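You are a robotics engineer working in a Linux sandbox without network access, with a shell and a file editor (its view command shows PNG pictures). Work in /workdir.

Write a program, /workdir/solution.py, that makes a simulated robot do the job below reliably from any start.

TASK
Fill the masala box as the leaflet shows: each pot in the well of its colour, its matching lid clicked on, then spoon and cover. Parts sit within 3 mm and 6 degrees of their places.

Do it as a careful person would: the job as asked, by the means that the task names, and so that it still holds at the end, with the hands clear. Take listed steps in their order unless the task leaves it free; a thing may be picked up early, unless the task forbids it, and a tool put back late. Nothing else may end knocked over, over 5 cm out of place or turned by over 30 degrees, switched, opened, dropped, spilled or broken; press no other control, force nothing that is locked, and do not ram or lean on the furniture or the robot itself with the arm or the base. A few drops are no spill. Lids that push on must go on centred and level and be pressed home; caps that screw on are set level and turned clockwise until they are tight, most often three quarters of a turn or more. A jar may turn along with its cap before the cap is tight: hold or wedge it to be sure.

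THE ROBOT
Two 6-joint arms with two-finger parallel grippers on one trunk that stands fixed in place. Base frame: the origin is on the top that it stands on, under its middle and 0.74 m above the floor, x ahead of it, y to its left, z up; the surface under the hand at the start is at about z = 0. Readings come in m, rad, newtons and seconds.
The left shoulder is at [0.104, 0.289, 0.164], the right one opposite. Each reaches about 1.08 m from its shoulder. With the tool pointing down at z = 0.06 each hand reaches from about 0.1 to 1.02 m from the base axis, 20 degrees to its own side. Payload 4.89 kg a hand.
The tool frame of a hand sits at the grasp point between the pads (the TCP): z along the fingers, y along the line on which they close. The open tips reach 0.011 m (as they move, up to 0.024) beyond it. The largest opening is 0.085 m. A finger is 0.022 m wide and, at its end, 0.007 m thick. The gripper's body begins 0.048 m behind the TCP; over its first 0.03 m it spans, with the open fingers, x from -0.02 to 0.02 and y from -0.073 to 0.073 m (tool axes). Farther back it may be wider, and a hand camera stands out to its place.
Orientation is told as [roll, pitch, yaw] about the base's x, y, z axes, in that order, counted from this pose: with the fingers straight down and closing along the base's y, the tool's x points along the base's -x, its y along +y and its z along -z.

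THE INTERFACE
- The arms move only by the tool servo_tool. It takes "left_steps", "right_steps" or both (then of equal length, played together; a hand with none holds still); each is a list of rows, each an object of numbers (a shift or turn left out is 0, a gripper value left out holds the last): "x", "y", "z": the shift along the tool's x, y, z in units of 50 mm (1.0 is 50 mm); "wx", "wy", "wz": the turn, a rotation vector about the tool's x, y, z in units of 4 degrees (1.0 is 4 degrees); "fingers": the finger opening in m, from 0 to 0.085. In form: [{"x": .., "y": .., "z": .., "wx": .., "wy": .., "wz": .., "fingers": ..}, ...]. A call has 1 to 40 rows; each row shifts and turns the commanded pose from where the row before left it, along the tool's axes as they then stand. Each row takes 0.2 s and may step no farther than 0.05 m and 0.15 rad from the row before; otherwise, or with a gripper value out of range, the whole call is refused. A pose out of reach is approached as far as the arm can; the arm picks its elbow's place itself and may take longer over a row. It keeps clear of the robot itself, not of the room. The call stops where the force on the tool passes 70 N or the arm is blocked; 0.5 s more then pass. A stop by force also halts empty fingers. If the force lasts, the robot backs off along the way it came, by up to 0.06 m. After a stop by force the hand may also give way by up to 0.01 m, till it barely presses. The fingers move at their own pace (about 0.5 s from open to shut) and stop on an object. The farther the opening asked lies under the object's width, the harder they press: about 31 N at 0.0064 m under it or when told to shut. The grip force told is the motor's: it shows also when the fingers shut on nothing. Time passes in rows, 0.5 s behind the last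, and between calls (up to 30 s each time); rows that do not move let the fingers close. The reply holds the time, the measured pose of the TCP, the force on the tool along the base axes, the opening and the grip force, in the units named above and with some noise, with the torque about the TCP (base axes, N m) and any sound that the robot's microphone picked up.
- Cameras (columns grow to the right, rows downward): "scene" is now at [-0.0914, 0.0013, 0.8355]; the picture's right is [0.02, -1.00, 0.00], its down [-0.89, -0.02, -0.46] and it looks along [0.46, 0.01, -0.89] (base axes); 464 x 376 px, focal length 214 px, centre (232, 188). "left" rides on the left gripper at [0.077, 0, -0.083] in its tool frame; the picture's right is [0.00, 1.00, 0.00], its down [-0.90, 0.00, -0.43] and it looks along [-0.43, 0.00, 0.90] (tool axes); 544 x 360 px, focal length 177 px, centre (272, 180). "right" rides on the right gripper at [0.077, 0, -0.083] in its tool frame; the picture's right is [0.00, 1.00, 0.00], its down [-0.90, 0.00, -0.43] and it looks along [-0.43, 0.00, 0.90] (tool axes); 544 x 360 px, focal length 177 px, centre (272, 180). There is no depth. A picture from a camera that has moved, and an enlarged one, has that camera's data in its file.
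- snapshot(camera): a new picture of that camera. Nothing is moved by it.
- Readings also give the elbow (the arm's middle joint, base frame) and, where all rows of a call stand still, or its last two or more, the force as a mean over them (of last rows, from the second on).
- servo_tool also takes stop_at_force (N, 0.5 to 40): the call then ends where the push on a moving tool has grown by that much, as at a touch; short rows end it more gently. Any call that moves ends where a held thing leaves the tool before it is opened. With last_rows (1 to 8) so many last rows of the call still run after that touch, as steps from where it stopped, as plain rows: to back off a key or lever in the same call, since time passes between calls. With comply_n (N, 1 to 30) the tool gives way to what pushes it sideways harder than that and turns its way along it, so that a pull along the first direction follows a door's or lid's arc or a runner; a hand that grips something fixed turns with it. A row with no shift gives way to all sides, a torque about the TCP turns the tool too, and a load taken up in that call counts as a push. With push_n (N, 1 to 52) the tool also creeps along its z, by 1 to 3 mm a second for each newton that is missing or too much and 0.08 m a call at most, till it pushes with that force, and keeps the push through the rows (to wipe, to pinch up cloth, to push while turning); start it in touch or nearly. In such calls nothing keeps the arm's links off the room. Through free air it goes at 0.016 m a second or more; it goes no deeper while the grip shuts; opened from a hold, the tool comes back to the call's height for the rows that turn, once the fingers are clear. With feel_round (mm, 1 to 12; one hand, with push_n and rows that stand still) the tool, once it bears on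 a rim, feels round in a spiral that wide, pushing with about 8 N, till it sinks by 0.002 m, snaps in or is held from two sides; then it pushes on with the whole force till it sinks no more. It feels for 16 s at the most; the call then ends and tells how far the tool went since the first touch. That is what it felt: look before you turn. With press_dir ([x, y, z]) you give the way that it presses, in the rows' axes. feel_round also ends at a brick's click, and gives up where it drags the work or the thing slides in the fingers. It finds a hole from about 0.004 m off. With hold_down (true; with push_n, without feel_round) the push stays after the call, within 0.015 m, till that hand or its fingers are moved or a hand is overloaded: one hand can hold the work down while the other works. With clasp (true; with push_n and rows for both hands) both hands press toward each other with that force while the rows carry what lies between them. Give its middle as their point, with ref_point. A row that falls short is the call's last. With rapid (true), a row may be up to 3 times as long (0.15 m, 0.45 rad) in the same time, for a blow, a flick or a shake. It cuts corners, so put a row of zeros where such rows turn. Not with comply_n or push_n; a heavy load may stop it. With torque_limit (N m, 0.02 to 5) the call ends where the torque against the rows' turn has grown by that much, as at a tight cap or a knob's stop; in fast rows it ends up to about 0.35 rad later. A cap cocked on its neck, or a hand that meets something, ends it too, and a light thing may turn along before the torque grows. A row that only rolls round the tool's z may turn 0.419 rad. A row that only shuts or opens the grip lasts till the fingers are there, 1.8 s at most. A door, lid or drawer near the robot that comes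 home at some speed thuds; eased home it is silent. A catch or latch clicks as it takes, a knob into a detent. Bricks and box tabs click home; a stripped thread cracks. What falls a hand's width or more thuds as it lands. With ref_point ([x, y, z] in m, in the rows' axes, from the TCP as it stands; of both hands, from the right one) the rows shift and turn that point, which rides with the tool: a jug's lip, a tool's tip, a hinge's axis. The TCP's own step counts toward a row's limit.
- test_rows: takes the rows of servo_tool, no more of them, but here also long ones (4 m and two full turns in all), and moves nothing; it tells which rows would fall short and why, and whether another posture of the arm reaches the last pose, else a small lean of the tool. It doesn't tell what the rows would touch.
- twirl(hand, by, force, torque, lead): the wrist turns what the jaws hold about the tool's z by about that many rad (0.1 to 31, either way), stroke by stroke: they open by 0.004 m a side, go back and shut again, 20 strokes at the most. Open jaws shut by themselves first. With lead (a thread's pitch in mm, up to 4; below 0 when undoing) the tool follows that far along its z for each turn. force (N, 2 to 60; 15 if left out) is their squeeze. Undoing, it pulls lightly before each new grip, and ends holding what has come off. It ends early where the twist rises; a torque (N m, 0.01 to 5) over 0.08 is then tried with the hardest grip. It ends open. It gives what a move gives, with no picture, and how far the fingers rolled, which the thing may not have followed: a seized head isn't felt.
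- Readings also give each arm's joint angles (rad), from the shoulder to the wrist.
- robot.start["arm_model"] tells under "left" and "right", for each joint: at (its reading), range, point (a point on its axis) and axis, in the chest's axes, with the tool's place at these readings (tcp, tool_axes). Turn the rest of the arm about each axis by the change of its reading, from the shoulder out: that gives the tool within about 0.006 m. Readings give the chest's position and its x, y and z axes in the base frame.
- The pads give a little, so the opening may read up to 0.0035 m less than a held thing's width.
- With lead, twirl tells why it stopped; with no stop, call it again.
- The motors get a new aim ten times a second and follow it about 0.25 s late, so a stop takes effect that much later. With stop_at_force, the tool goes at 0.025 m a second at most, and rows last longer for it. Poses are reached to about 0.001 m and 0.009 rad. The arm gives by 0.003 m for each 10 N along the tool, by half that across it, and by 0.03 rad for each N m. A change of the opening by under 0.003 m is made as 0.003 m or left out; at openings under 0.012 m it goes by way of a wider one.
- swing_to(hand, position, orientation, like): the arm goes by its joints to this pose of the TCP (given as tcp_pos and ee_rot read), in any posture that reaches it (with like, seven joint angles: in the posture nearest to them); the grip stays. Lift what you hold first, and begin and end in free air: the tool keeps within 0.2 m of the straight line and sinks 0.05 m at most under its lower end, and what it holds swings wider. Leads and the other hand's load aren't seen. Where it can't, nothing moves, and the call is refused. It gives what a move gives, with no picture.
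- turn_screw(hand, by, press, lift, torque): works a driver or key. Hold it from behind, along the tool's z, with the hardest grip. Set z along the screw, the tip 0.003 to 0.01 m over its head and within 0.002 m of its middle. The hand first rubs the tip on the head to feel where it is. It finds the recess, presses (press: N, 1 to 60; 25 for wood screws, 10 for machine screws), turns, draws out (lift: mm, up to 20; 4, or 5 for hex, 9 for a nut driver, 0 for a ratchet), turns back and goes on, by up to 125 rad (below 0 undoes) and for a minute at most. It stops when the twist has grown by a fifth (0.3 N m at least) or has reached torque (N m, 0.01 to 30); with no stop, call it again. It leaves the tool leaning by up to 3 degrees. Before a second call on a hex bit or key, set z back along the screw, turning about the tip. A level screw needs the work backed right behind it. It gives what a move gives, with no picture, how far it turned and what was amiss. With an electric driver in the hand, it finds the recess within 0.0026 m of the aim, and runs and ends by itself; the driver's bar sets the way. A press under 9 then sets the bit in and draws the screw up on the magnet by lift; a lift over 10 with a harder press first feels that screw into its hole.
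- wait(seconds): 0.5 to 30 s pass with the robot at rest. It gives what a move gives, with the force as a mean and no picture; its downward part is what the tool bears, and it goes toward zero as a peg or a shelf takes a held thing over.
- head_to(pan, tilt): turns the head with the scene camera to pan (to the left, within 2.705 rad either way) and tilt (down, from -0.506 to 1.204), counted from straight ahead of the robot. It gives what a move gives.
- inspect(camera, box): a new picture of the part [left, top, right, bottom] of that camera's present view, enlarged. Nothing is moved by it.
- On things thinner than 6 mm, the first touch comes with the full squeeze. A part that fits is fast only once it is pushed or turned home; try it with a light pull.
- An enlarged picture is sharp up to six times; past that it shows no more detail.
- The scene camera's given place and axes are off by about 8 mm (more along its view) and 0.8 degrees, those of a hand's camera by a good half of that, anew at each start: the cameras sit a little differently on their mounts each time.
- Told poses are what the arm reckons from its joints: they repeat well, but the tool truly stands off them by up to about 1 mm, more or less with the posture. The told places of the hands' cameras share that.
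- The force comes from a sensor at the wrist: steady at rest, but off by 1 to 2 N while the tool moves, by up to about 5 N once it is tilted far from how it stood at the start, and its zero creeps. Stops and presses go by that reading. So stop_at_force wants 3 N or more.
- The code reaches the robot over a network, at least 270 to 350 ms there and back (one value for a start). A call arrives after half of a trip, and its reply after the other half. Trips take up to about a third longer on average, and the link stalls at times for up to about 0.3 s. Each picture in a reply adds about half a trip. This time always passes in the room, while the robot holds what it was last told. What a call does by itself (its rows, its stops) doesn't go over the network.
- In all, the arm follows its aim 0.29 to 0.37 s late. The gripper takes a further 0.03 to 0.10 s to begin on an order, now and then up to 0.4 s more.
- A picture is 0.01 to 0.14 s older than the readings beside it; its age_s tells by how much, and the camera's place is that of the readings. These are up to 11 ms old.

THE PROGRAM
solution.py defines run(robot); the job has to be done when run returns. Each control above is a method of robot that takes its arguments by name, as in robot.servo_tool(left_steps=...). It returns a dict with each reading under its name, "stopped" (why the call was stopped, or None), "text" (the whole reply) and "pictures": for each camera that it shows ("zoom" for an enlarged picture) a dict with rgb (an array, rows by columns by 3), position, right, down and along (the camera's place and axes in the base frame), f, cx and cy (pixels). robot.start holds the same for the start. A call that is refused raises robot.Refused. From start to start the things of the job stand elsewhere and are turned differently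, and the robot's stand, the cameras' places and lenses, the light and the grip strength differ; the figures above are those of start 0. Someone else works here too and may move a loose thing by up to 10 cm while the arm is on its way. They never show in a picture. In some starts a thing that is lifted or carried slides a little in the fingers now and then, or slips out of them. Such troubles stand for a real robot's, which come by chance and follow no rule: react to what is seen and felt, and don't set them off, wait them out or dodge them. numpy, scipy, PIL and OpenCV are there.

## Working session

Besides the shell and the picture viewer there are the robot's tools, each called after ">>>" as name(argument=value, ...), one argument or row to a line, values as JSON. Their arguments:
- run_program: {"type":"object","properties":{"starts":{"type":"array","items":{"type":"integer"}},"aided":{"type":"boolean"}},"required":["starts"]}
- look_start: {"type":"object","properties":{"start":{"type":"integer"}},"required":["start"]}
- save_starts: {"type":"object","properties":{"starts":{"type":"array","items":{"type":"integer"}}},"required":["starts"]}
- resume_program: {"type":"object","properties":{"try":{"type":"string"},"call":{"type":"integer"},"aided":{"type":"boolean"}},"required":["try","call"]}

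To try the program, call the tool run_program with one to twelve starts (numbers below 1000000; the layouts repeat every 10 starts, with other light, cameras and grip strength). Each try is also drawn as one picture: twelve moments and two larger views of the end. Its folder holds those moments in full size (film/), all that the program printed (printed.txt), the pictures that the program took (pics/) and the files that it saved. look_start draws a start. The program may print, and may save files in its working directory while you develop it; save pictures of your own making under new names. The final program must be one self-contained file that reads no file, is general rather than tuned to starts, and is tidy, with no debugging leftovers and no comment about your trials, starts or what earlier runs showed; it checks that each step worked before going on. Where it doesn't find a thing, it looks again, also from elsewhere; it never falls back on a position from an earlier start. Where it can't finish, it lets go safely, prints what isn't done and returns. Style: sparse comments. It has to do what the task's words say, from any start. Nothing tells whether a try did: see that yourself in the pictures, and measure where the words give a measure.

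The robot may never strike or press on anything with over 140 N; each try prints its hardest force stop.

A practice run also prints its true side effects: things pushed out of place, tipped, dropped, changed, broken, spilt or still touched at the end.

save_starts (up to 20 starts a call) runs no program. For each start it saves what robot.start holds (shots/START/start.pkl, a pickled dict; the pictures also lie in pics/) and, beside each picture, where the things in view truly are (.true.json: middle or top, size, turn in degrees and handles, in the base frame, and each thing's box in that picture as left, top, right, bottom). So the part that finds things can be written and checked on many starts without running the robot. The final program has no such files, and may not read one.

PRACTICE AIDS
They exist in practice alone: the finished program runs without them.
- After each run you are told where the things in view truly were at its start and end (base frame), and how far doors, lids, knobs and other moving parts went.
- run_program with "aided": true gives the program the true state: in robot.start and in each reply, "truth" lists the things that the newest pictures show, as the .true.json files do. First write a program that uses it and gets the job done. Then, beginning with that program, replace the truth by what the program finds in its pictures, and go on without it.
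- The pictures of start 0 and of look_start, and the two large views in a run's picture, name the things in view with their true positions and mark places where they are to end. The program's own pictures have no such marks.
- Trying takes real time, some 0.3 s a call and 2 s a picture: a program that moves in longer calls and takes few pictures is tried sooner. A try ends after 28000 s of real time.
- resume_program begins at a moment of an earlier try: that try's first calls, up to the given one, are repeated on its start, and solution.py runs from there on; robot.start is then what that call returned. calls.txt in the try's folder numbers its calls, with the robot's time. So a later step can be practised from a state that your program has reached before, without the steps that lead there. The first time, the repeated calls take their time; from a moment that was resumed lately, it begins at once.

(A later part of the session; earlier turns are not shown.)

```bash
cd /workdir; ls; wc -l src/*.py; cat src/d_job.py
```

```text
__pycache__
dev
mont.py
old
pics
runs
shots
solution.py
src
start0
v
  290 src/a_head.py
  392 src/b_vision.py
  165 src/c_arm.py
  664 src/d_job.py
 1511 total


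# The job

class Part:
    def __init__(self, kind, colour=""):
        self.kind, self.colour = kind, colour
        self.seat = frame((*WELLS.get(colour, SLOT if kind is SPOON else (0, 0)), kind.seat))
        self.opening = kind.width + (0.011 if colour else 0.016)
        self.fingers = hand_blocks((self.opening, kind.width))
        self.pose = None  # where it was last seen
        self.held = None  # its pose in the hand
        self.seated = None  # its pose in the box
        self.lost = True  # it has to be looked for
        self.fallen = False  # it may lie in any way
        self.clicked = False
        self.setbacks, self.presses, self.tried = 0, 0, []

    def __str__(self):
        return f"{self.colour} {self.kind.name}".strip()

    @property
    def done(self):
        return self.seated is not None and (self.clicked or self.kind is not LID)

    def sunk_outline(self, eye):
        curve = self.kind.outline(eye)
        return curve[curve[:, 2] + self.kind.seat >= BLOCK_TOP]

    def spans(self, across):
        return across, across, 0, 0, 0, 0 if self.colour else across / self.kind.radius

    def looks_right(self, views, found, least=SURE):
        if found.support < least or not self.colour:
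            return found.support >= least
        gaps = colour_gaps(views, self.kind, found.pose)
        return gaps[self.colour] < min(0.4, *gaps.values()) + 0.1

    def surroundings(self, pose, margin):
        return apply(pose, drum(self.kind.radius + margin, self.kind.height))

    def turned(self):
        """Its pose, turned about its axis in each way that the fingers can close on it."""
        count = {POT: 36, LID: 36, SPOON: 2, COVER: 4}[self.kind]
        return [self.pose @ frame(yaw=turn) for turn in np.arange(count) * 2 * np.pi / count]

    def grasps(self):
        """Hands that take the part as it lies, and whether they leave its top free for the other hand.

        A leaning hand takes it near the pads' lower corner.
        """
        kind = self.kind
        top, foot = kind.hold * UP, (-0.028 * (kind is SPOON), 0, kind.height - kind.hold)
        for pose, lean in itertools.product(self.turned(), (0, 0.17, 0.33, 0.46, 0.58, -0.17, -0.33)):
            level, side = pitch(np.linalg.inv(pose)), np.clip(0.02 * lean, -0.007, 0.007)
            rise = (0.011 - abs(side)) * abs(np.sin(lean)) - kind.depth
            for point in (top, foot) if abs(wrap(level + lean)) > SIDEWAYS else (top,):
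                tips = pose @ frame(point, lean=level) @ frame(rise * UP, lean=lean)
                if tilt(tips) < STEEP:
                    yield tips @ frame((-side, 0, tip_reach(kind.width))), point is foot

    def top_grasps(self):
        lift = self.kind.hold - self.kind.depth + tip_reach(self.kind.width)
        return [pose @ frame(lift * UP) for pose in self.turned()]

    def in_hand(self, hand):
        """Its pose in a hand that closes on it; a round part is turned to lie along the hand's axes."""
        held = relative(hand, self.pose)
        held = held @ frame(yaw=np.arctan2(-held[1, 0], held[1, 1]) if self.colour else 0)
        return shifted(held, (0, -held[1, 3], 0))

    def settings(self, pose, held):
        """The hands that set the part down there, in each heading that fits."""
        turns = np.arange(self.kind.turns) * 2 * np.pi / self.kind.turns
        return [pose @ frame(yaw=turn) @ np.linalg.inv(held) for turn in turns]

    def hover(self, hand):
        """From where both the held part and its seat are seen."""
        ahead = 0 if self.kind is COVER else 0.055
        return shifted(hand, frame(yaw=heading(hand))[:3, :3] @ (ahead, 0, CARRY - self.kind.seat))


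def approach(hand):
    """From where the part is looked at, down to where it is taken."""
    up = hand[2, :3] * (1, 0, 1)
    above = hand @ frame(0.022 * up / np.linalg.norm(up))
    return [above @ frame(0.05 * UP), above, hand]


class Job:
    def __init__(self, robot):
        self.robot = robot
        self.left, self.right = Arm(robot, "left"), Arm(robot, "right")
        self.arm, self.idle = self.left, self.right
        self.pots, self.lids = ({colour: Part(kind, colour) for colour in WELLS} for kind in (POT, LID))
        self.spoon, self.cover = Part(SPOON), Part(COVER)
        self.small = [*self.pots.values(), *self.lids.values(), self.spoon]
        self.parts = [*self.small, self.cover]
        self.box = self.tray = self.cover_place = None

    def do(self):
        self.persist(self.glance)
        for arm in (self.right, self.left):
            self.work_with(arm)
            self.persist(self.adjust)
        self.fill()
        while not self.cover.done:
            self.attend(self.cover)
        self.park(self.arm)

    @staticmethod
    def persist(step):
        for attempt in range(3):
            with contextlib.suppress(Setback):
                return step(attempt)
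        return step(3)

    def work_with(self, arm):
        if arm is not self.arm:
            self.park(self.arm)
            self.arm, self.idle = arm, self.arm

    def park(self, arm):
        """Lift an idle hand away. The right shoulder is turned back, since the left hand reaches across."""
        turn, z = (0.35, 0.63) if arm is self.right else (0, 0.45)
        goal = frame((*arm.foot, z), turn) @ frame((0.4, -arm.sign * arm.SIDE_STEP, 0))
        self.persist(lambda attempt: arm.travel(goal, 0.36 if abs(arm.pose[1, 3]) > 0.5 else 0.2 + 0.04 * attempt))

    @staticmethod
    def stand_aside(arm, **options):
        arm.travel(frame((0.42, 0.9 * arm.foot[1], 0.48)), 0.3, **options)

    # Finding things

    def box_outline(self, eye):
        return box_outline(eye, [part for part in self.small if part.colour and part.seated is not None])

    def glance(self, attempt):
        """Find the box and the cover roughly with the head's camera."""
        picture = self.robot.start["pictures"]["scene"]
        if attempt:
            for arm in (self.left, self.right):
                self.stand_aside(arm)
            self.robot.head_to(pan=0.1 * attempt * (-1) ** attempt, tilt=1.1)
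            picture = self.robot.snapshot(camera="scene")["pictures"]["scene"]
        views = [View(picture, Camera())]
        box = likeliest(fit(views, box_outline, pose, (0.006, 0.006, 0, 0, 0, 0.06), 0.003)
                        for pose in find_pattern(views, BOX_PATTERN, (0.3, 0), 0.45, count=2))
        if box.support < SURE:
            raise Setback("the box was not found")
        balance(views, box.pose)
        cover = likeliest(fit(views, cover_outline, pose, (0.009, 0.009, 0, 0, 0, 0.08), 0.003)
                          for pose in find_pattern(views, COVER_PATTERN, (0.3, -0.3), 0.4, count=4)
                          if apart(pose, box.pose) > 2 * BLOCK_HALF)
        if cover.support < 0.3:
            raise Setback("the cover was not found")
        self.box = box.pose
        self.cover.pose = self.cover_place = cover.pose

    def behind(self, view):
        """The view with what the hand holds masked."""
        for part in self.parts:
            if part.held is not None:
                view = view.without(self.arm.pose @ part.held, pieces(part.kind))
        return view

    def seek(self, outline, pattern, last, rise=0.0, lean=0.0):
        """Find the box or the cover near where it was, allowing for this much height and tilt."""
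        spans, step = (0.009, 0.009, rise, lean, lean, 0.03), 0.005 if lean else 0.003
        for yaw, ahead in ((0, 0.04), (0.8, 0.08), (-0.8, 0.08), (0, -0.02)):
            hand = frame((*last[:2, 3], 0.24), yaw, 0.15) @ frame((ahead, 0, 0))
            if self.arm.suits(hand):
                self.arm.travel(hand, 0.2)
                views = [self.behind(self.arm.look())]
                guesses = [fit(views, outline, levelled(last, 0), (0.12, 0.12, 0, 0, 0, 0.16), 0.004).pose,
                           *find_pattern(views, pattern, last[:2, 3], 0.3)]
                best = likeliest(fit(views, outline, pose, spans, step) for pose in guesses)
                if best.support > SURE:
                    return best.pose if lean else levelled(best.pose, 0)
        raise Setback(f"the {pattern.name} was not found")

    def set_box(self, pose):
        self.box = pose
        for part in self.parts:
            if part.seated is not None:
                part.pose = pose @ part.seated

    def follow_box(self, views):
        """Confirm the box's pose in these views."""
        box = track(views, self.box_outline, self.box, [0, 1, 5], ((0.005, 0.005, 0, 0, 0, 0.03), 0.0012))
        if box.support < SURE:
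            self.set_box(self.seek(self.box_outline, BOX_PATTERN, self.box))
            raise Setback("the box is not where it was")
        self.set_box(box.pose)

    def view_box(self, stands, radius):
        """Views of the box from these stands: heading, side step and height."""
        arm, views = self.arm, []
        for yaw, side, z in stands:
            hand = frame((*self.box[:2, 3], z), arm.sign * yaw) @ frame((0.02, side, 0))
            if arm.suits(hand):
                arm.travel(hand, fingers=0.085)
                views.append(arm.look(apply(self.box, drum(radius, BLOCK_TOP))))
        return views

    def adjust(self, attempt):
        """Calibrate a hand's camera on the box. Till then, the camera may be well off along its view."""
        self.box = self.seek(box_outline, BOX_PATTERN, self.box, 0.021)
        stands = [(1.0, 0.04, 0.17), (1.0, -0.04, 0.13), (0, 0, 0.15), (-1.1, -0.04, 0.17), (-1.1, 0.04, 0.13)]
        views = self.view_box(np.add(stands, (-0.15 * attempt, 0, 0.01 * attempt)), 0.15)
        if len(views) >= 3:
            spans = 0.018, 0.018, 0.021, 0, 0, 0.03
            box = calibrate(views, [fit([view], box_outline, self.box, spans, 0.003, (3, 4)).pose for view in views])
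            if min(rate([view], box_outline, box).support for view in views) > 0.6:
                self.box = box
                balance(views, box)
                return
        self.arm.camera.mount = np.eye(4)
        raise Setback(f"the {self.arm.side} camera's views of the box do not agree")

    def in_seat(self, views, part):
        return fit(views, part.sunk_outline, self.box @ part.seat, part.spans(0.002))

    def sits(self, views, part, least=SURE):
        """Whether these views show the part in its seat (a lid: more clearly than the bare pot). Notes its pose."""
        found = self.in_seat(views, part)
        if part.kind is LID:
            least = max(least - 0.12, self.in_seat(views, self.pots[part.colour]).support)
        if not part.looks_right(views, found, least) or apart(self.box @ part.seat, found.pose) > 0.003:
            return False
        part.pose, part.seated = found.pose, relative(self.box, found.pose)
        part.lost = part.fallen = False
        return True

    def audit(self):
        """See that the parts put in the box are still in their seats, unless a fallen one may hide them."""
        views = self.view_box([(0.4, 0, 0.18), (-0.9, 0, 0.18)], 0.19)
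        self.follow_box(views)
        for part in reversed(self.small):
            hidden = part.kind is POT and self.lids[part.colour].seated is not None
            hidden |= any(other.fallen for other in self.small)
            if part.seated is not None and not hidden and not self.sits(views, part):
                part.seated, part.lost = None, True
                part.setbacks += 1
        return views

    def view_table(self, stands, swing):
        """Views of the table from these stands: bearing and distance from the arm's foot."""
        arm, views = self.arm, []
        for bearing, radius in stands:
            lean = 0.35 if radius < 0.3 else 0.1
            hand = frame((*arm.foot, 0.19), bearing + swing * radius) @ frame((radius, 0, 0), lean=lean)
            if (self.tray is None or clearance(hand, hand_blocks([0.085]), self.leaflet()) > 0.01) and arm.can_go(hand):
                arm.travel(hand)
                views.append(arm.look(apply(hand @ arm.eye, [(-0.3, -0.27, 0.27), (0.3, 0.1, 0.27)])))
        return views

    def survey(self, attempt):
        """Look over the box and the table for all the small parts that stand upright, farther round if need be."""
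        self.work_with(self.left)
        box_views = self.audit()
        stands = [(-1.3, 0.24), (-0.6, 0.24), (0.25, 0.24), (0.05, 0.42), (-0.5, 0.42)]
        views = box_views + self.view_table(stands, np.sin(2.2 * attempt))
        self.take_stock(views)
        if attempt > 1 or any(part.lost and not part.fallen for part in self.small):
            self.take_stock(views + self.view_table([(-1.85, 0.24), (1.1, 0.22), (0.5, 0.32)], 0))
        for part in self.small:
            if part.lost and (part.kind is not LID or self.pots[part.colour].seated is not None):
                self.sits(box_views, part, 0.55)

    def lies_free(self, pose):
        """Whether a place is on the table or tray, outside the box and not behind the leaflet's foot."""
        behind = pose[0, 3] > self.far_edge() and abs(pose[1, 3] - self.box[1, 3]) < 0.3
        return not behind and not square(*relative(self.box, pose)[:2, 3], BOX_HALF) and abs(pose[2, 3] - 0.001) < 0.008

    def take_stock(self, views):
        area = (0.28, 0.2), 0.45
        tray = likeliest(fit(views, tray_outline, pose, (0.006, 0.006, 0, 0, 0, 0.05), 0.002)
                         for pose in find_pattern(views, TRAY_PATTERN, *area, count=2))
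        self.tray = tray.pose if tray.support > SURE else self.tray
        loose = [part for part in self.small if part.seated is None]
        fits = [(fit(views, kind.outline, pose, (0.002, 0.002), 0.0015, (2,)), kind)
                for kind in (POT, LID) if any(part.kind is kind for part in loose)
                for pose in find_rounds(views, kind, *area, 0.002, 26) if self.lies_free(pose)]
        kept = []
        for found, kind in sorted(fits, key=lambda item: -item[0].support):
            alone = all(apart(found.pose, other.pose) > 0.04 for other, _, _ in kept)
            if found.support > 0.35 and self.lies_free(found.pose) and alone:
                kept.append((found, kind, colour_gaps(views, kind, found.pose)))
        merit = np.zeros((len(loose), len(kept)))
        for (row, part), (column, (found, kind, gaps)) in itertools.product(enumerate(loose), enumerate(kept)):
            if kind is part.kind:
                stayed = part.pose is not None and apart(part.pose, found.pose) < 0.01
                merit[row, column] = max(0, found.support - gaps[part.colour] + 0.25 * stayed)
        seen = {loose[row]: kept[column][0].pose for row, column in zip(*linear_sum_assignment(-merit))
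                if merit[row, column] > 0.15}
        if self.spoon in loose:
            fits = [fit(views, spoon_outline, pose @ frame(yaw=turn), (0.006, 0.003, 0, 0, 0, 0.08), 0.0015, (2,))
< truncated lines 317-391 >
...   rectangle(SLOT_HALF, RAIL_TOP, 0.004, SLOT)[:, :3]]
        clouds = [apply(self.box, np.vstack(box)), self.leaflet()]
        if self.tray is not None:
            clouds += [apply(self.tray, rectangle(np.subtract(TRAY_HALF, inset), TRAY_RIM, 0.003)[:, :3])
                       for inset in (0, 0.004)]
        return np.vstack(clouds + [apply(other.pose, skin(other.kind)) for other in self.parts
                                   if other is not part and other.pose is not None])

    def free_spots(self, part):
        spots = ground((0.33, self.box[1, 3] + 0.1), 0.33, 0.03).reshape(-1, 2)
        spots = spots[(spots[:, 0] > 0.22) & (spots[:, 0] < self.far_edge() - 0.06)]
        room = KDTree(self.obstacles(part)[:, :2]).query(spots)[0].clip(max=part.kind.radius + 0.04)
        return spots[np.argsort(0.05 * np.linalg.norm(spots - self.arm.pose[:2, 3], axis=1) - room)[:8]]

    @staticmethod
    def choose(arm, part, ways, points, costs=None):
        """Of these ways for the hand, the handiest with room round it that the arm can follow."""
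        options = []
        for way, cost in zip(ways, costs or itertools.repeat(0)):
            rooms = [clearance(pose, part.fingers, points) for pose in way if arm.suits(pose)]
            if len(rooms) == len(way) and rooms[0] > 0.003:
                hand, posture = way[-1], arm.posture(way[-1])
                repeats = sum(apart(hand, old) < 0.02 and tilt(relative(hand, old)) < 0.3
                              and abs(heading(relative(hand, old))) < 0.3 for old in part.tried)
                options.append((cost + 400 * max(0, 0.005 - min(rooms)) + 1.2 * tilt(hand) + 0.7 * repeats
                                + 20 * max(0, 0.285 - np.linalg.norm(posture[:2])) + 0.15 * abs(heading(hand))
                                + 0.05 * abs(posture[3] - arm.posture(arm.pose)[3]), way))
        for _, way in sorted(options, key=lambda option: option[0])[:30]:
            if arm.can_go(*way):
                part.tried.append(way[-1])
                return way[-1]
        raise NoWay(f"the hand cannot get there with the {part}")

    # Handling

    def fill(self):
        """Bring in the small parts in their order, till a last look shows them all in their seats."""
        while waiting := [part for part in self.small if not part.done]:
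            self.attend(max(waiting, key=lambda part: part.held is not None or part.fallen))
            if all(part.done for part in self.small):
                self.persist(lambda attempt: self.audit())

    def attend(self, part):
        """Take a part from where it stands as far as it will go."""
        try:
            if part.lost:
                self.locate(part)
            if part.seated is None:
                if part.held is None:
                    self.pick(part)
                if tilt(part.held) > SIDEWAYS:
                    self.hand_over(part)
                self.place(part)
                self.examine(part)
            if not part.done:
                self.click(part)
        except Setback as setback:
            part.setbacks += 1
            self.withdraw(part)
            if part.setbacks >= PATIENCE:
                raise
            if part.held is not None and (isinstance(setback, NoWay) or part.setbacks % 3 == 0):
                with contextlib.suppress(Setback):
                    self.put_back(part)

    def withdraw(self, part):
        arm = self.arm
        if part.held is not None and not arm.holds(part.kind):
            here = arm.pose @ part.held
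            part.pose = shifted(here, np.clip((part.pose - here)[:3, 3], -0.05, 0.05))
            part.held, part.lost, part.fallen = None, True, True
        elif part.held is None and 0.004 < arm.gap < part.opening - 0.003:
            arm.grip(part.opening)
        if arm.pose[2, 3] < 0.12:
            arm.move(*approach(arm.aim)[1::-1], step=0.02)

    def spot(self, part, span):
        """Look closely at a part that lies as and where it was last seen."""
        def outline(eye):
            return (part.kind.outline(eye @ lying[:3, :3]).reshape(-1, 3) @ lying[:3, :3].T).reshape(-1, 6)

        lying = relative(levelled(part.pose), part.pose)
        views = [self.arm.look(part.surroundings(part.pose, span + 0.008))]
        found = fit(views, outline, levelled(part.pose), part.spans(span), max(0.001, span / 6), (2,))
        if not (found.support > 0.35 if part.fallen else part.looks_right(views, found)):
            part.lost = True
            raise Setback(f"the {part} is not where it was")
        part.pose = found.pose @ lying

    def pick(self, part):
        far = part is self.cover or np.linalg.norm(part.pose[:2, 3] - self.left.foot) > 0.75
        self.work_with(arm := self.right if far else self.left)
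        ways, costs = [], []
        for hand, top_free in part.grasps():
            held = relative(hand, part.pose)
            direct = tilt(held) < STEEP and any(map(arm.suits, part.settings(self.box @ part.seat, held)))
            ways.append(approach(hand))
            costs.append(0 if direct else 0.8 if top_free else 2)
        grasp = relative(part.pose, self.choose(arm, part, ways, self.obstacles(part), costs))
        arm.travel(approach(part.pose @ grasp)[0], fingers=part.opening)
        self.spot(part, 0.006)
        _, above, hand = approach(part.pose @ grasp)
        arm.reach(above, stop_at_force=5)
        arm.move(hand, step=0.003, stop_at_force=4)
        if arm.pose[2, 3] > hand[2, 3] + 0.002:
            raise Setback(f"the fingers met something beside the {part}")
        self.spot(part, 0.003)
        self.close_on(arm, part)
        away, above, _ = approach(arm.aim)
        arm.reach(above, arm.beyond_shoulder(away, part.kind.radius), step=0.02)

    @staticmethod
    def close_on(arm, part):
        held = part.in_hand(arm.pose)
        arm.grip(0)
        if not arm.holds(part.kind):
            part.lost = part.held is None
            raise Setback(f"the fingers missed the {part}")
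        part.held, part.presses, part.tried = held, 0, []
        part.fallen = part.clicked = False

    def weigh_up(self, part, view):
        """See how the part lies in the fingers; it may have slid."""
        free = [0, 1, 2] if part.colour else [0, 1, 2, 5]
        if part is self.cover:
            searches = [((0.006, 0.006, 0.006, 0.02, 0.2, 0.04), 0.003)]
        else:
            searches = [((0.009, 0, 0.009, 0, swing), 0.0015) for swing in (0, 0.3)]
        found = track([view], part.kind.outline, self.arm.pose @ part.held, free, *searches)
        if not self.arm.holds(part.kind) or found.support < 0.3:
            raise Setback(f"the {part} was not seen in the fingers")
        part.held = relative(self.arm.pose, found.pose)

    def hand_over(self, part):
        """Pass a part that is held by its side or foot to the other hand, which takes it by its top."""
        giver, taker = self.arm, self.idle
        side = np.sign(pitch(part.held))
        offer = frame((0.355 - 0.025 * side, giver.sign * (0.025 - 0.085 * side), 0.35),
                      -side * giver.sign * np.pi / 4, side * np.pi / 2 - pitch(part.held))
        try:
            self.stand_aside(taker, fingers=part.opening)
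            giver.travel(offer, 0.2)
            self.weigh_up(part, giver.look(part.surroundings(giver.pose @ part.held, 0.015)))
            part.pose = giver.pose @ part.held
            points = apply(giver.pose, hand_skin(part.fingers))
            ways = [[hand @ frame(0.06 * UP), hand] for hand in part.top_grasps()
                    if clearance(hand, part.fingers, points) > 0.002]
            grasp = relative(part.pose, self.choose(taker, part, ways, points))
            taker.travel(part.pose @ grasp @ frame(0.06 * UP))
            for span in (0.006, 0.003):
                views = [taker.look(part.surroundings(part.pose, 0.015))]
                found = track(views, part.kind.outline, part.pose, [0, 1, 2], ((span, span, span), 0.001))
                if found.support < 0.3:
                    raise Setback(f"the {part} was not seen in the other hand")
                part.pose = found.pose
                taker.reach(part.pose @ grasp, step=0.01, stop_at_force=6)
            self.close_on(taker, part)
            giver.grip(part.opening)
            self.arm, self.idle = taker, giver
            taker.reach(taker.aim @ frame(0.07 * UP), step=0.015)
        except Setback:
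            if self.idle is taker and apart(taker.pose, giver.pose) < 0.06:
                taker.grip(part.opening)
                taker.move(taker.aim @ frame(0.07 * UP), step=0.015)
            for arm in (taker, giver):
                self.stand_aside(arm)
            raise
        finally:
            self.park(self.idle)

    def place(self, part):
        arm = self.arm
        hands = [hand for hand in part.settings(self.box @ part.seat, part.held) if tilt(hand) < STEEP + 0.1]
        hand = self.choose(arm, part, [[part.hover(hand), hand] for hand in hands], self.obstacles(part))
        home, hover = relative(self.box, hand @ part.held), part.hover(hand)
        arm.travel(hover, hover[2, 3])
        view = arm.look(np.vstack([part.surroundings(arm.pose @ part.held, 0.01),
                                   apply(self.box @ home, drum(0.07, 0.02))]))
        self.weigh_up(part, view)
        views = [self.behind(view)]
        self.follow_box(views)
        seat = self.box @ home
        if part.kind is LID:
            pot = self.pots[part.colour]
            if not self.sits(views, pot):
                raise Setback(f"the {pot} was not seen in its well")
            seat[:2, 3] = pot.pose[:2, 3]
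        above = raised(seat @ np.linalg.inv(part.held), CARRY - part.kind.seat)
        arm.reach(above, step=0.03)
        arm.trim(above, part.held)
        self.lower(part, seat)
        self.let_go(part)

    def lower(self, part, seat):
        """Set the held part into its seat; where it stands on the rim, feel round for the way in."""
        arm, kind = self.arm, part.kind
        step, force = (0.002, 5) if kind is LID else (0.003, 7)
        arm.heard = ""
        arm.move(raised(arm.aim, kind.seat - CARRY - 0.002), step=step, stop_at_force=force)
        for width in (2, 4, None):
            if not arm.holds(kind):
                raise Setback(f"the {part} slipped out")
            if (arm.pose @ part.held)[2, 3] < kind.seat + kind.astray:
                return
            view = arm.look(part.surroundings(arm.pose @ part.held, 0.07))
            self.weigh_up(part, view)
            pose = arm.pose @ part.held
            if pose[2, 3] < kind.seat + kind.astray:
                return
            in_place = rate([self.behind(view)], self.box_outline, self.box).support > 0.3
            if not width or not in_place or pose[2, 3] > kind.rim + 0.003 or apart(pose, seat) > 0.003:
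                raise Setback(f"the {part} did not go in")
            arm.play([{}] * 3, push_n=8, feel_round=width, press_dir=(-arm.pose[2, :3] * TOOL_AXES).tolist())

    def let_go(self, part):
        """Open the fingers and rise. The part counts as fallen till it is seen."""
        part.pose, part.held, part.lost, part.fallen = self.arm.pose @ part.held, None, True, True
        self.arm.grip(part.opening)
        self.arm.reach(*approach(self.arm.aim)[1::-1], step=0.03)

    def put_back(self, part):
        """Set the held part down in a free place, upright if it will go so, to take it anew."""
        arm, hands = self.arm, part.settings(self.cover_place, part.held)
        if part is not self.cover:
            lean = np.clip(-pitch(part.held), -0.58, 0.58) * (tilt(part.held) < SIDEWAYS)
            low = apply(frame(lean=lean) @ part.held, skin(part.kind))[:, 2].min()
            hands = [frame((*spot, 0.003 - low), arm.plane(spot - arm.foot) + turn, lean)
                     for spot in self.free_spots(part) for turn in (-1.9, -1.2, 1.2, 1.9)]
        hand = self.choose(arm, part, [[raised(hand, CARRY), hand] for hand in hands], self.obstacles(part))
        arm.travel(raised(hand, CARRY), hand[2, 3] + CARRY)
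        arm.move(raised(hand, -0.006), step=0.003, stop_at_force=5)
        if arm.pose[2, 3] > hand[2, 3] + 0.008:
            arm.move(raised(hand, CARRY))
            raise Setback(f"the place for the {part} is not free")
        self.let_go(part)
        part.fallen = tilt(part.pose) > 0.1

    def examine(self, part):
        """See from above whether the part sits in its seat."""
        part.seated, part.lost, part.fallen = None, True, True
        views = [self.arm.look(part.surroundings(part.pose, 0 if part is self.cover else 0.06))]
        self.follow_box([views[0].without(part.pose, pieces(part.kind))])
        if not self.sits(views, part):
            raise Setback(f"the {part} does not sit in its place")

    def click(self, lid):
        """Press a lid home with the shut finger tips. One that is home already bears them without a click."""
        def press(yaw):
            return frame((*lid.pose[:2, 3], LID.seat + LID.height + tip_reach(0)), yaw)

        arm = self.arm
        if arm.gap < LID.width or tilt(arm.pose) > 0.05 or apart(arm.pose, lid.pose) > 0.01:
            ways = [approach(press(yaw)) for yaw in np.arange(-3, 3.1, 0.5)]
            arm.travel(approach(self.choose(arm, lid, ways, self.obstacles(lid)))[0], fingers=lid.opening)
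            self.examine(lid)
        hand = press(heading(arm.pose))
        arm.reach(raised(hand, 0.02), fingers=0)
        arm.move(raised(hand, -0.006), step=0.002, stop_at_force=3)
        proud = abs(arm.pose[2, 3] - hand[2, 3])
        if proud < 0.003:
            arm.play([{"z": 0.04}] * 6 + [{}] * 3)
            if "snap" not in arm.heard:
                arm.play([{"z": 0.04}] * 3 + [{}] * 3)
                lid.presses += proud < 0.002
        arm.move(raised(arm.pose, 0.05))
        if "snap" not in arm.heard and lid.presses < 2:
            raise Setback(f"the {lid} did not click")
        lid.clicked, arm.heard = True, ""

    def give_up(self):
        """Set down what is held and lift the hands clear."""
        arm = self.arm
        for part in self.parts:
            if part.held is not None:
                with contextlib.suppress(Setback):
                    self.put_back(part)
            if part.held is not None:
                arm.move(raised(arm.pose, -arm.pose[2, 3]), step=0.003, stop_at_force=5)
                arm.grip(part.opening)
        arm.move(raised(arm.pose, max(0, 0.2 - arm.pose[2, 3])))


def run(robot):
    job = Job(robot)
    try:
        job.do()
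    except (Setback, robot.Refused) as reason:
        job.give_up()
        undone = ", ".join(str(part) for part in job.parts if not part.done)
        print(f"Stopped: {reason}. Not done: {undone or 'nothing'}.")
    else:
        print("The box is filled and covered.")
```

```bash
cd /workdir; sed -n 315,395p src/d_job.py; cat src/c_arm.py
```

```text
        return views

    def search(self, part, centre, half):
        """The poses in which a part is seen round a place, likeliest first. The parts that are known are masked."""
        views = seen = self.look_round(centre, half + 0.05)
        for other in self.small:
            if other is not part and not other.lost:
                outline = other.kind.outline if other.seated is None else other.sunk_outline
                found = settle(seen, outline, other.pose, [0, 1], 0.002)
                if found.support > 0.55:
                    views = [view.without(found.pose, pieces(other.kind)) for view in views]
        fits = sightings(views, part.kind, scan(views, part.kind, part.colour, centre, half), 5 if half else 20)
        return [found.pose for found in fits
                if found.evidence > 30 and abs(found.pose[1, 3]) < SIDE_REACH and part.looks_right(views, found)]

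    def hunt(self, part, last):
        """Find a part that may lie in any way: where a survey saw it, where it was lost, then round that place."""
        guesses = [] if part.lost else [part.pose]
        centres = [last[:2, 3], *ring(0.22, 0, 6, last[:2, 3])[:, :2]]
        while guesses or centres:
            if not guesses:
                centre = np.minimum(centres.pop(0), (self.far_edge(), 0.55))
                for pose in self.search(part, centre, 0.144):
                    guesses += [pose] * (len(guesses) < 2 and all(apart(pose, other) > 0.03 for other in guesses))
            elif poses := self.search(part, apply(guesses.pop(0), [part.kind.height / 2 * UP])[0, :2], 0):
                part.pose = poses[0] if tilt(poses[0]) > 0.06 else levelled(poses[0])
                part.lost, part.fallen = False, True
                return
        part.pose, part.lost = last, True
        raise Setback(f"the {part} was not found")

    def locate(self, part):
        if part is not self.cover:
            last = shifted(self.box, (0, 0.3, 0)) if part.pose is None else part.pose
            self.survey(part.setbacks)
            if part.lost or part.fallen:
                self.hunt(part, last)
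            return
        self.work_with(self.right)
        if not part.fallen or not self.sits(self.view_box([(0, 0, 0.2)], 0.17), part):
            part.pose = self.seek(cover_outline, COVER_PATTERN, part.pose, 0.04 * part.fallen, 0.22 * part.fallen)
            part.lost, self.cover_place = False, self.cover_place if part.fallen else part.pose

    # Planning

    def far_edge(self):
        if self.tray is None:
            return self.box[0, 3] + 0.18
        return max(apply(self.tray, tray_outline(None)[:, :3])[:, 0].max(), self.box[0, 3] + BOX_HALF)

    def leaflet(self):
        """Points on the leaflet, which leans back behind the work."""
        y, z = ground((self.box[1, 3], 0), 0.3, 0.015).reshape(-1, 2).T
        return np.c_[self.far_edge() + 0.015 + 0.2 * z, y, z][z >= 0]

    def obstacles(self, part):
        """Points on everything but this part."""
        box = [slab(BLOCK_HALF, BLOCK_TOP, 0.006), rectangle(BOX_HALF, PLINTH_TOP, 0.005)[:, :3],
               rectangle(SLOT_HALF, RAIL_TOP, 0.004, SLOT)[:, :3]]
        clouds = [apply(self.box, np.vstack(box)), self.leaflet()]
        if self.tray is not None:
            clouds += [apply(self.tray, rectangle(np.subtract(TRAY_HALF, inset), TRAY_RIM, 0.003)[:, :3])
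                       for inset in (0, 0.004)]
        return np.vstack(clouds + [apply(other.pose, skin(other.kind)) for other in self.parts
                                   if other is not part and other.pose is not None])

    def free_spots(self, part):
        spots = ground((0.33, self.box[1, 3] + 0.1), 0.33, 0.03).reshape(-1, 2)
        spots = spots[(spots[:, 0] > 0.22) & (spots[:, 0] < self.far_edge() - 0.06)]
        room = KDTree(self.obstacles(part)[:, :2]).query(spots)[0].clip(max=part.kind.radius + 0.04)
        return spots[np.argsort(0.05 * np.linalg.norm(spots - self.arm.pose[:2, 3], axis=1) - room)[:8]]

    @staticmethod
    def choose(arm, part, ways, points, costs=None):
        """Of these ways for the hand, the handiest with room round it that the arm can follow."""
        options = []
        for way, cost in zip(ways, costs or itertools.repeat(0)):
            rooms = [clearance(pose, part.fingers, points) for pose in way if arm.suits(pose)]
            if len(rooms) == len(way) and rooms[0] > 0.003:
                hand, posture = way[-1], arm.posture(way[-1])
                repeats = sum(apart(hand, old) < 0.02 and tilt(relative(hand, old)) < 0.3


# Moving

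def tip_reach(gap):
    """How far the finger tips stand out beyond the TCP."""
    return np.interp(gap, (0.014, 0.03, 0.046, 0.053, 0.063, 0.085), (0.0242, 0.0234, 0.0216, 0.0204, 0.018, 0.0108))


def finger_blocks(gap):
    """The fingers and the palm as boxes (low and high corner) in the hand's frame."""
    y, z = gap / 2, -tip_reach(gap)
    finger = np.array([[(-0.011, y, z), (0.011, y + 0.0075, z + 0.019)],
                       [(-0.011, y, z + 0.019), (0.011, y + 0.014, z + 0.038)],
                       [(-0.02, y - 0.002, z + 0.036), (0.02, 0.05 + 0.27 * gap, 0.078)]])
    return np.sort(np.vstack([finger, finger * (1, -1, 1), [[(-0.03, -0.045, 0.055), (0.03, 0.045, 0.08)]]]), axis=1)


def hand_blocks(gaps):
    """The fingers at each of these openings, the wrist and the camera."""
    body = [[(-0.045, -0.045, 0.06), (0.045, 0.045, 0.3)], [(-0.105, -0.045, 0.065), (-0.03, 0.045, 0.13)]]
    return np.vstack([body] + [finger_blocks(gap) for gap in gaps])


def hand_skin(blocks):
    return np.vstack([list(itertools.product(*(np.linspace(a, b, int((b - a) / 0.007) + 2) for a, b in block.T)))
                      for block in blocks])


def clearance(hand, blocks, points):
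    """The least distance from the hand's blocks to these points, or to a plane just under the table."""
    floor = hand[2, 3] + (blocks * hand[2, :3]).min(1).sum(1).min() + 0.003
    local = apply(np.linalg.inv(hand), points)
    local = local[(np.abs(local[:, :2]) < 0.12).all(1) & (local[:, 2] > -0.04)]
    outside = np.maximum(blocks[:, :1] - local, local - blocks[:, 1:])
    return (np.linalg.norm(outside.clip(0), axis=2) + outside.max(2).clip(max=0)).min(initial=floor)


class Arm:
    WRIST, SIDE_STEP, NEAREST, TURN_LIMIT = 0.242, 0.134, 0.255, 2.9
    STEP = np.repeat([0.001, np.radians(0.5)], 3)
    EYE = frame((-0.077, 0, 0.083), np.pi / 2) @ twist((0, 0, 0, np.radians(154.46), 0, 0))

    def __init__(self, robot, side):
        self.robot, self.side, self.sign = robot, side, 1 if side == "left" else -1
        self.foot = np.add(robot.start["chest position"], robot.start["arm_model"][side]["point"][0])[:2]
        self.camera, self.bias, self.heard = Camera(), np.zeros(6), ""
        self.lens = View(robot.start["pictures"][side], self.camera)
        self.note(robot.start)
        depth = (self.lens.told - self.pose @ self.EYE)[2, 3] / self.lens.told[2, 2]
        self.eye = self.EYE @ frame(depth * UP)
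        self.sight(self.lens, 1.0)

    def note(self, reply, aim=None):
        """Take the readings. The motors follow their aim in whole steps, so the aim is kept beside the pose."""
        turn = Rotation.from_euler("xyz", reply[self.side + "_ee_rot"]).as_rotvec()
        self.pose = shifted(twist(self.bias) @ twist((0, 0, 0, *turn)), reply[self.side + "_tcp_pos"])
        lead = np.zeros(6) if aim is None else np.clip(offset(self.pose, aim), -self.STEP, self.STEP)
        self.aim = self.pose @ twist(0.8 * lead)
        self.gap = reply[self.side + "_finger_gap"]
        self.heard += str(reply.get("heard") or "")

    def sight(self, view, weight=0.2):
        """The camera's told place differs a little from the readings; all poses are kept in the camera's terms."""
        pose = view.told @ np.linalg.inv(self.eye)
        change = weight * offset(self.pose, pose)
        self.bias += (change.reshape(2, 3) @ self.pose[:3, :3].T).ravel()
        self.pose, self.aim = pose, self.aim @ twist(change)

    def look(self, points=None):
        """A picture from the hand's camera, enlarged round these points, with the fingers masked."""
        if points is None:
            picture = self.robot.snapshot(camera=self.side)["pictures"][self.side]
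        else:
            self.lens.told = self.pose @ self.eye
            picture = self.robot.inspect(camera=self.side, box=self.lens.window(points))["pictures"]["zoom"]
        view = View(picture, self.camera)
        self.sight(view)
        return view.without(self.pose, [brick(low - 0.0007, high + 0.0007) for low, high in finger_blocks(self.gap)])

    @staticmethod
    def row(before, after):
        step = offset(before, after) * np.r_[TOOL_AXES / 0.05, TOOL_AXES / np.radians(4)]
        return dict(zip(("x", "y", "z", "wx", "wy", "wz"), map(float, step)))

    def play(self, rows, aim=None, **options):
        reply = self.robot.servo_tool(**{self.side + "_steps": rows}, **options)
        self.note(reply, None if reply["stopped"] else aim)
        return reply["stopped"]

    def grip(self, opening):
        self.play([{"fingers": float(opening)}], self.aim)

    def move(self, *poses, step=0.049, fingers=None, **options):
        """Go through these poses in straight lines. Gives the reason if it was stopped."""
        way = [self.aim]
        for pose in poses:
            start, delta = way[-1], offset(way[-1], pose)
            count = int(max(np.linalg.norm(delta[:3]) / step, np.linalg.norm(delta[3:]) / 0.14)) + 1
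            way += [start @ twist(delta * share) for share in np.arange(1, count + 1) / count]
        extra = {} if fingers is None else {"fingers": float(fingers)}
        for first in range(0, len(way) - 1, 40):
            some = way[first:first + 41]
            if stopped := self.play([self.row(a, b) | extra for a, b in itertools.pairwise(some)], some[-1], **options):
                return stopped
        return None

    def reach(self, *poses, **options):
        stopped = self.move(*poses, **options)
        miss = offset(self.pose, poses[-1])
        if stopped or np.linalg.norm(miss[:3]) > 0.006 or np.linalg.norm(miss[3:]) > 0.05:
            raise Setback(f"the {self.side} hand did not arrive ({stopped or 'it fell short'})")

    def trim(self, pose, held):
        """Make up for a motor step by which the held part misses its place."""
        steps = np.round(((pose - self.pose) @ held)[:3, 3] @ self.pose[:3, :3] / self.STEP[:3])
        if steps[:2].any():
            self.move(self.aim @ frame(steps * self.STEP[:3]))

    def holds(self, kind):
        return abs(self.gap - kind.width) < 0.004

    def beyond_shoulder(self, pose, radius):
        """The pose shifted outward till a load of this radius is clear of the arm's own shoulder."""
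        out = pose[:2, 3] - self.foot
        return shifted(pose, (*out * max(0, (self.SIDE_STEP + radius) / np.linalg.norm(out) - 1), 0))

    def wrist(self, pose):
        return pose[:2, 3] + self.WRIST * pose[:2, 2] - self.foot

    def plane(self, wrist):
        """The heading at which the last joint is in the middle of its range."""
        return np.arctan2(wrist[1], wrist[0]) + self.sign * np.arcsin(min(1, self.SIDE_STEP / np.linalg.norm(wrist)))

    def posture(self, pose):
        wrist = self.wrist(pose)
        return np.r_[wrist, pose[2, 3], wrap(heading(pose) - self.plane(wrist)), leaning(pose)]

    def suits(self, pose):
        posture = self.posture(pose)
        return np.linalg.norm(posture[:2]) >= self.NEAREST and abs(posture[3]) < self.TURN_LIMIT

    def route(self, goal, height):
        """A way up to a safe height, round the front of the arm's own foot and down to the goal."""
        ends = [raised(pose, max(0, height - pose[2, 3])) for pose in (self.aim, goal)]
        a, b = map(self.posture, ends)
        nearest = min(0.29, np.linalg.norm(a[:2]), np.linalg.norm(b[:2]))
        count = int(max(np.linalg.norm((b - a)[:3]) / 0.035, np.abs(b - a)[3:].max() / 0.11)) + 1
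        bulge = 0.2 * max(0, abs(np.arctan2(a[1], a[0]) - np.arctan2(b[1], b[0])) - 2)
        way = []
        for share in np.arange(1, count) / count:
            values = a + share * (b - a)
            wrist = values[:2] + (bulge * np.sin(np.pi * share), 0)
            wrist *= max(1, nearest / np.linalg.norm(wrist))
            pose = frame((0, 0, 0), self.plane(wrist) + values[3], *values[4:])
            way.append(shifted(pose, (*(wrist - self.wrist(pose)), values[2])))
        return [ends[0], *way, ends[1], goal]

    def travel(self, goal, height=0.12, **options):
        self.reach(*self.route(goal, height), **options)

    def can_go(self, *poses):
        way = [self.aim, *self.route(poses[0], 0.12)[:-1:3], *poses]
        rows = [self.row(a, b) for a, b in itertools.pairwise(way)]
        return "fall short" not in self.robot.test_rows(**{self.side + "_steps": rows})["text"]
```

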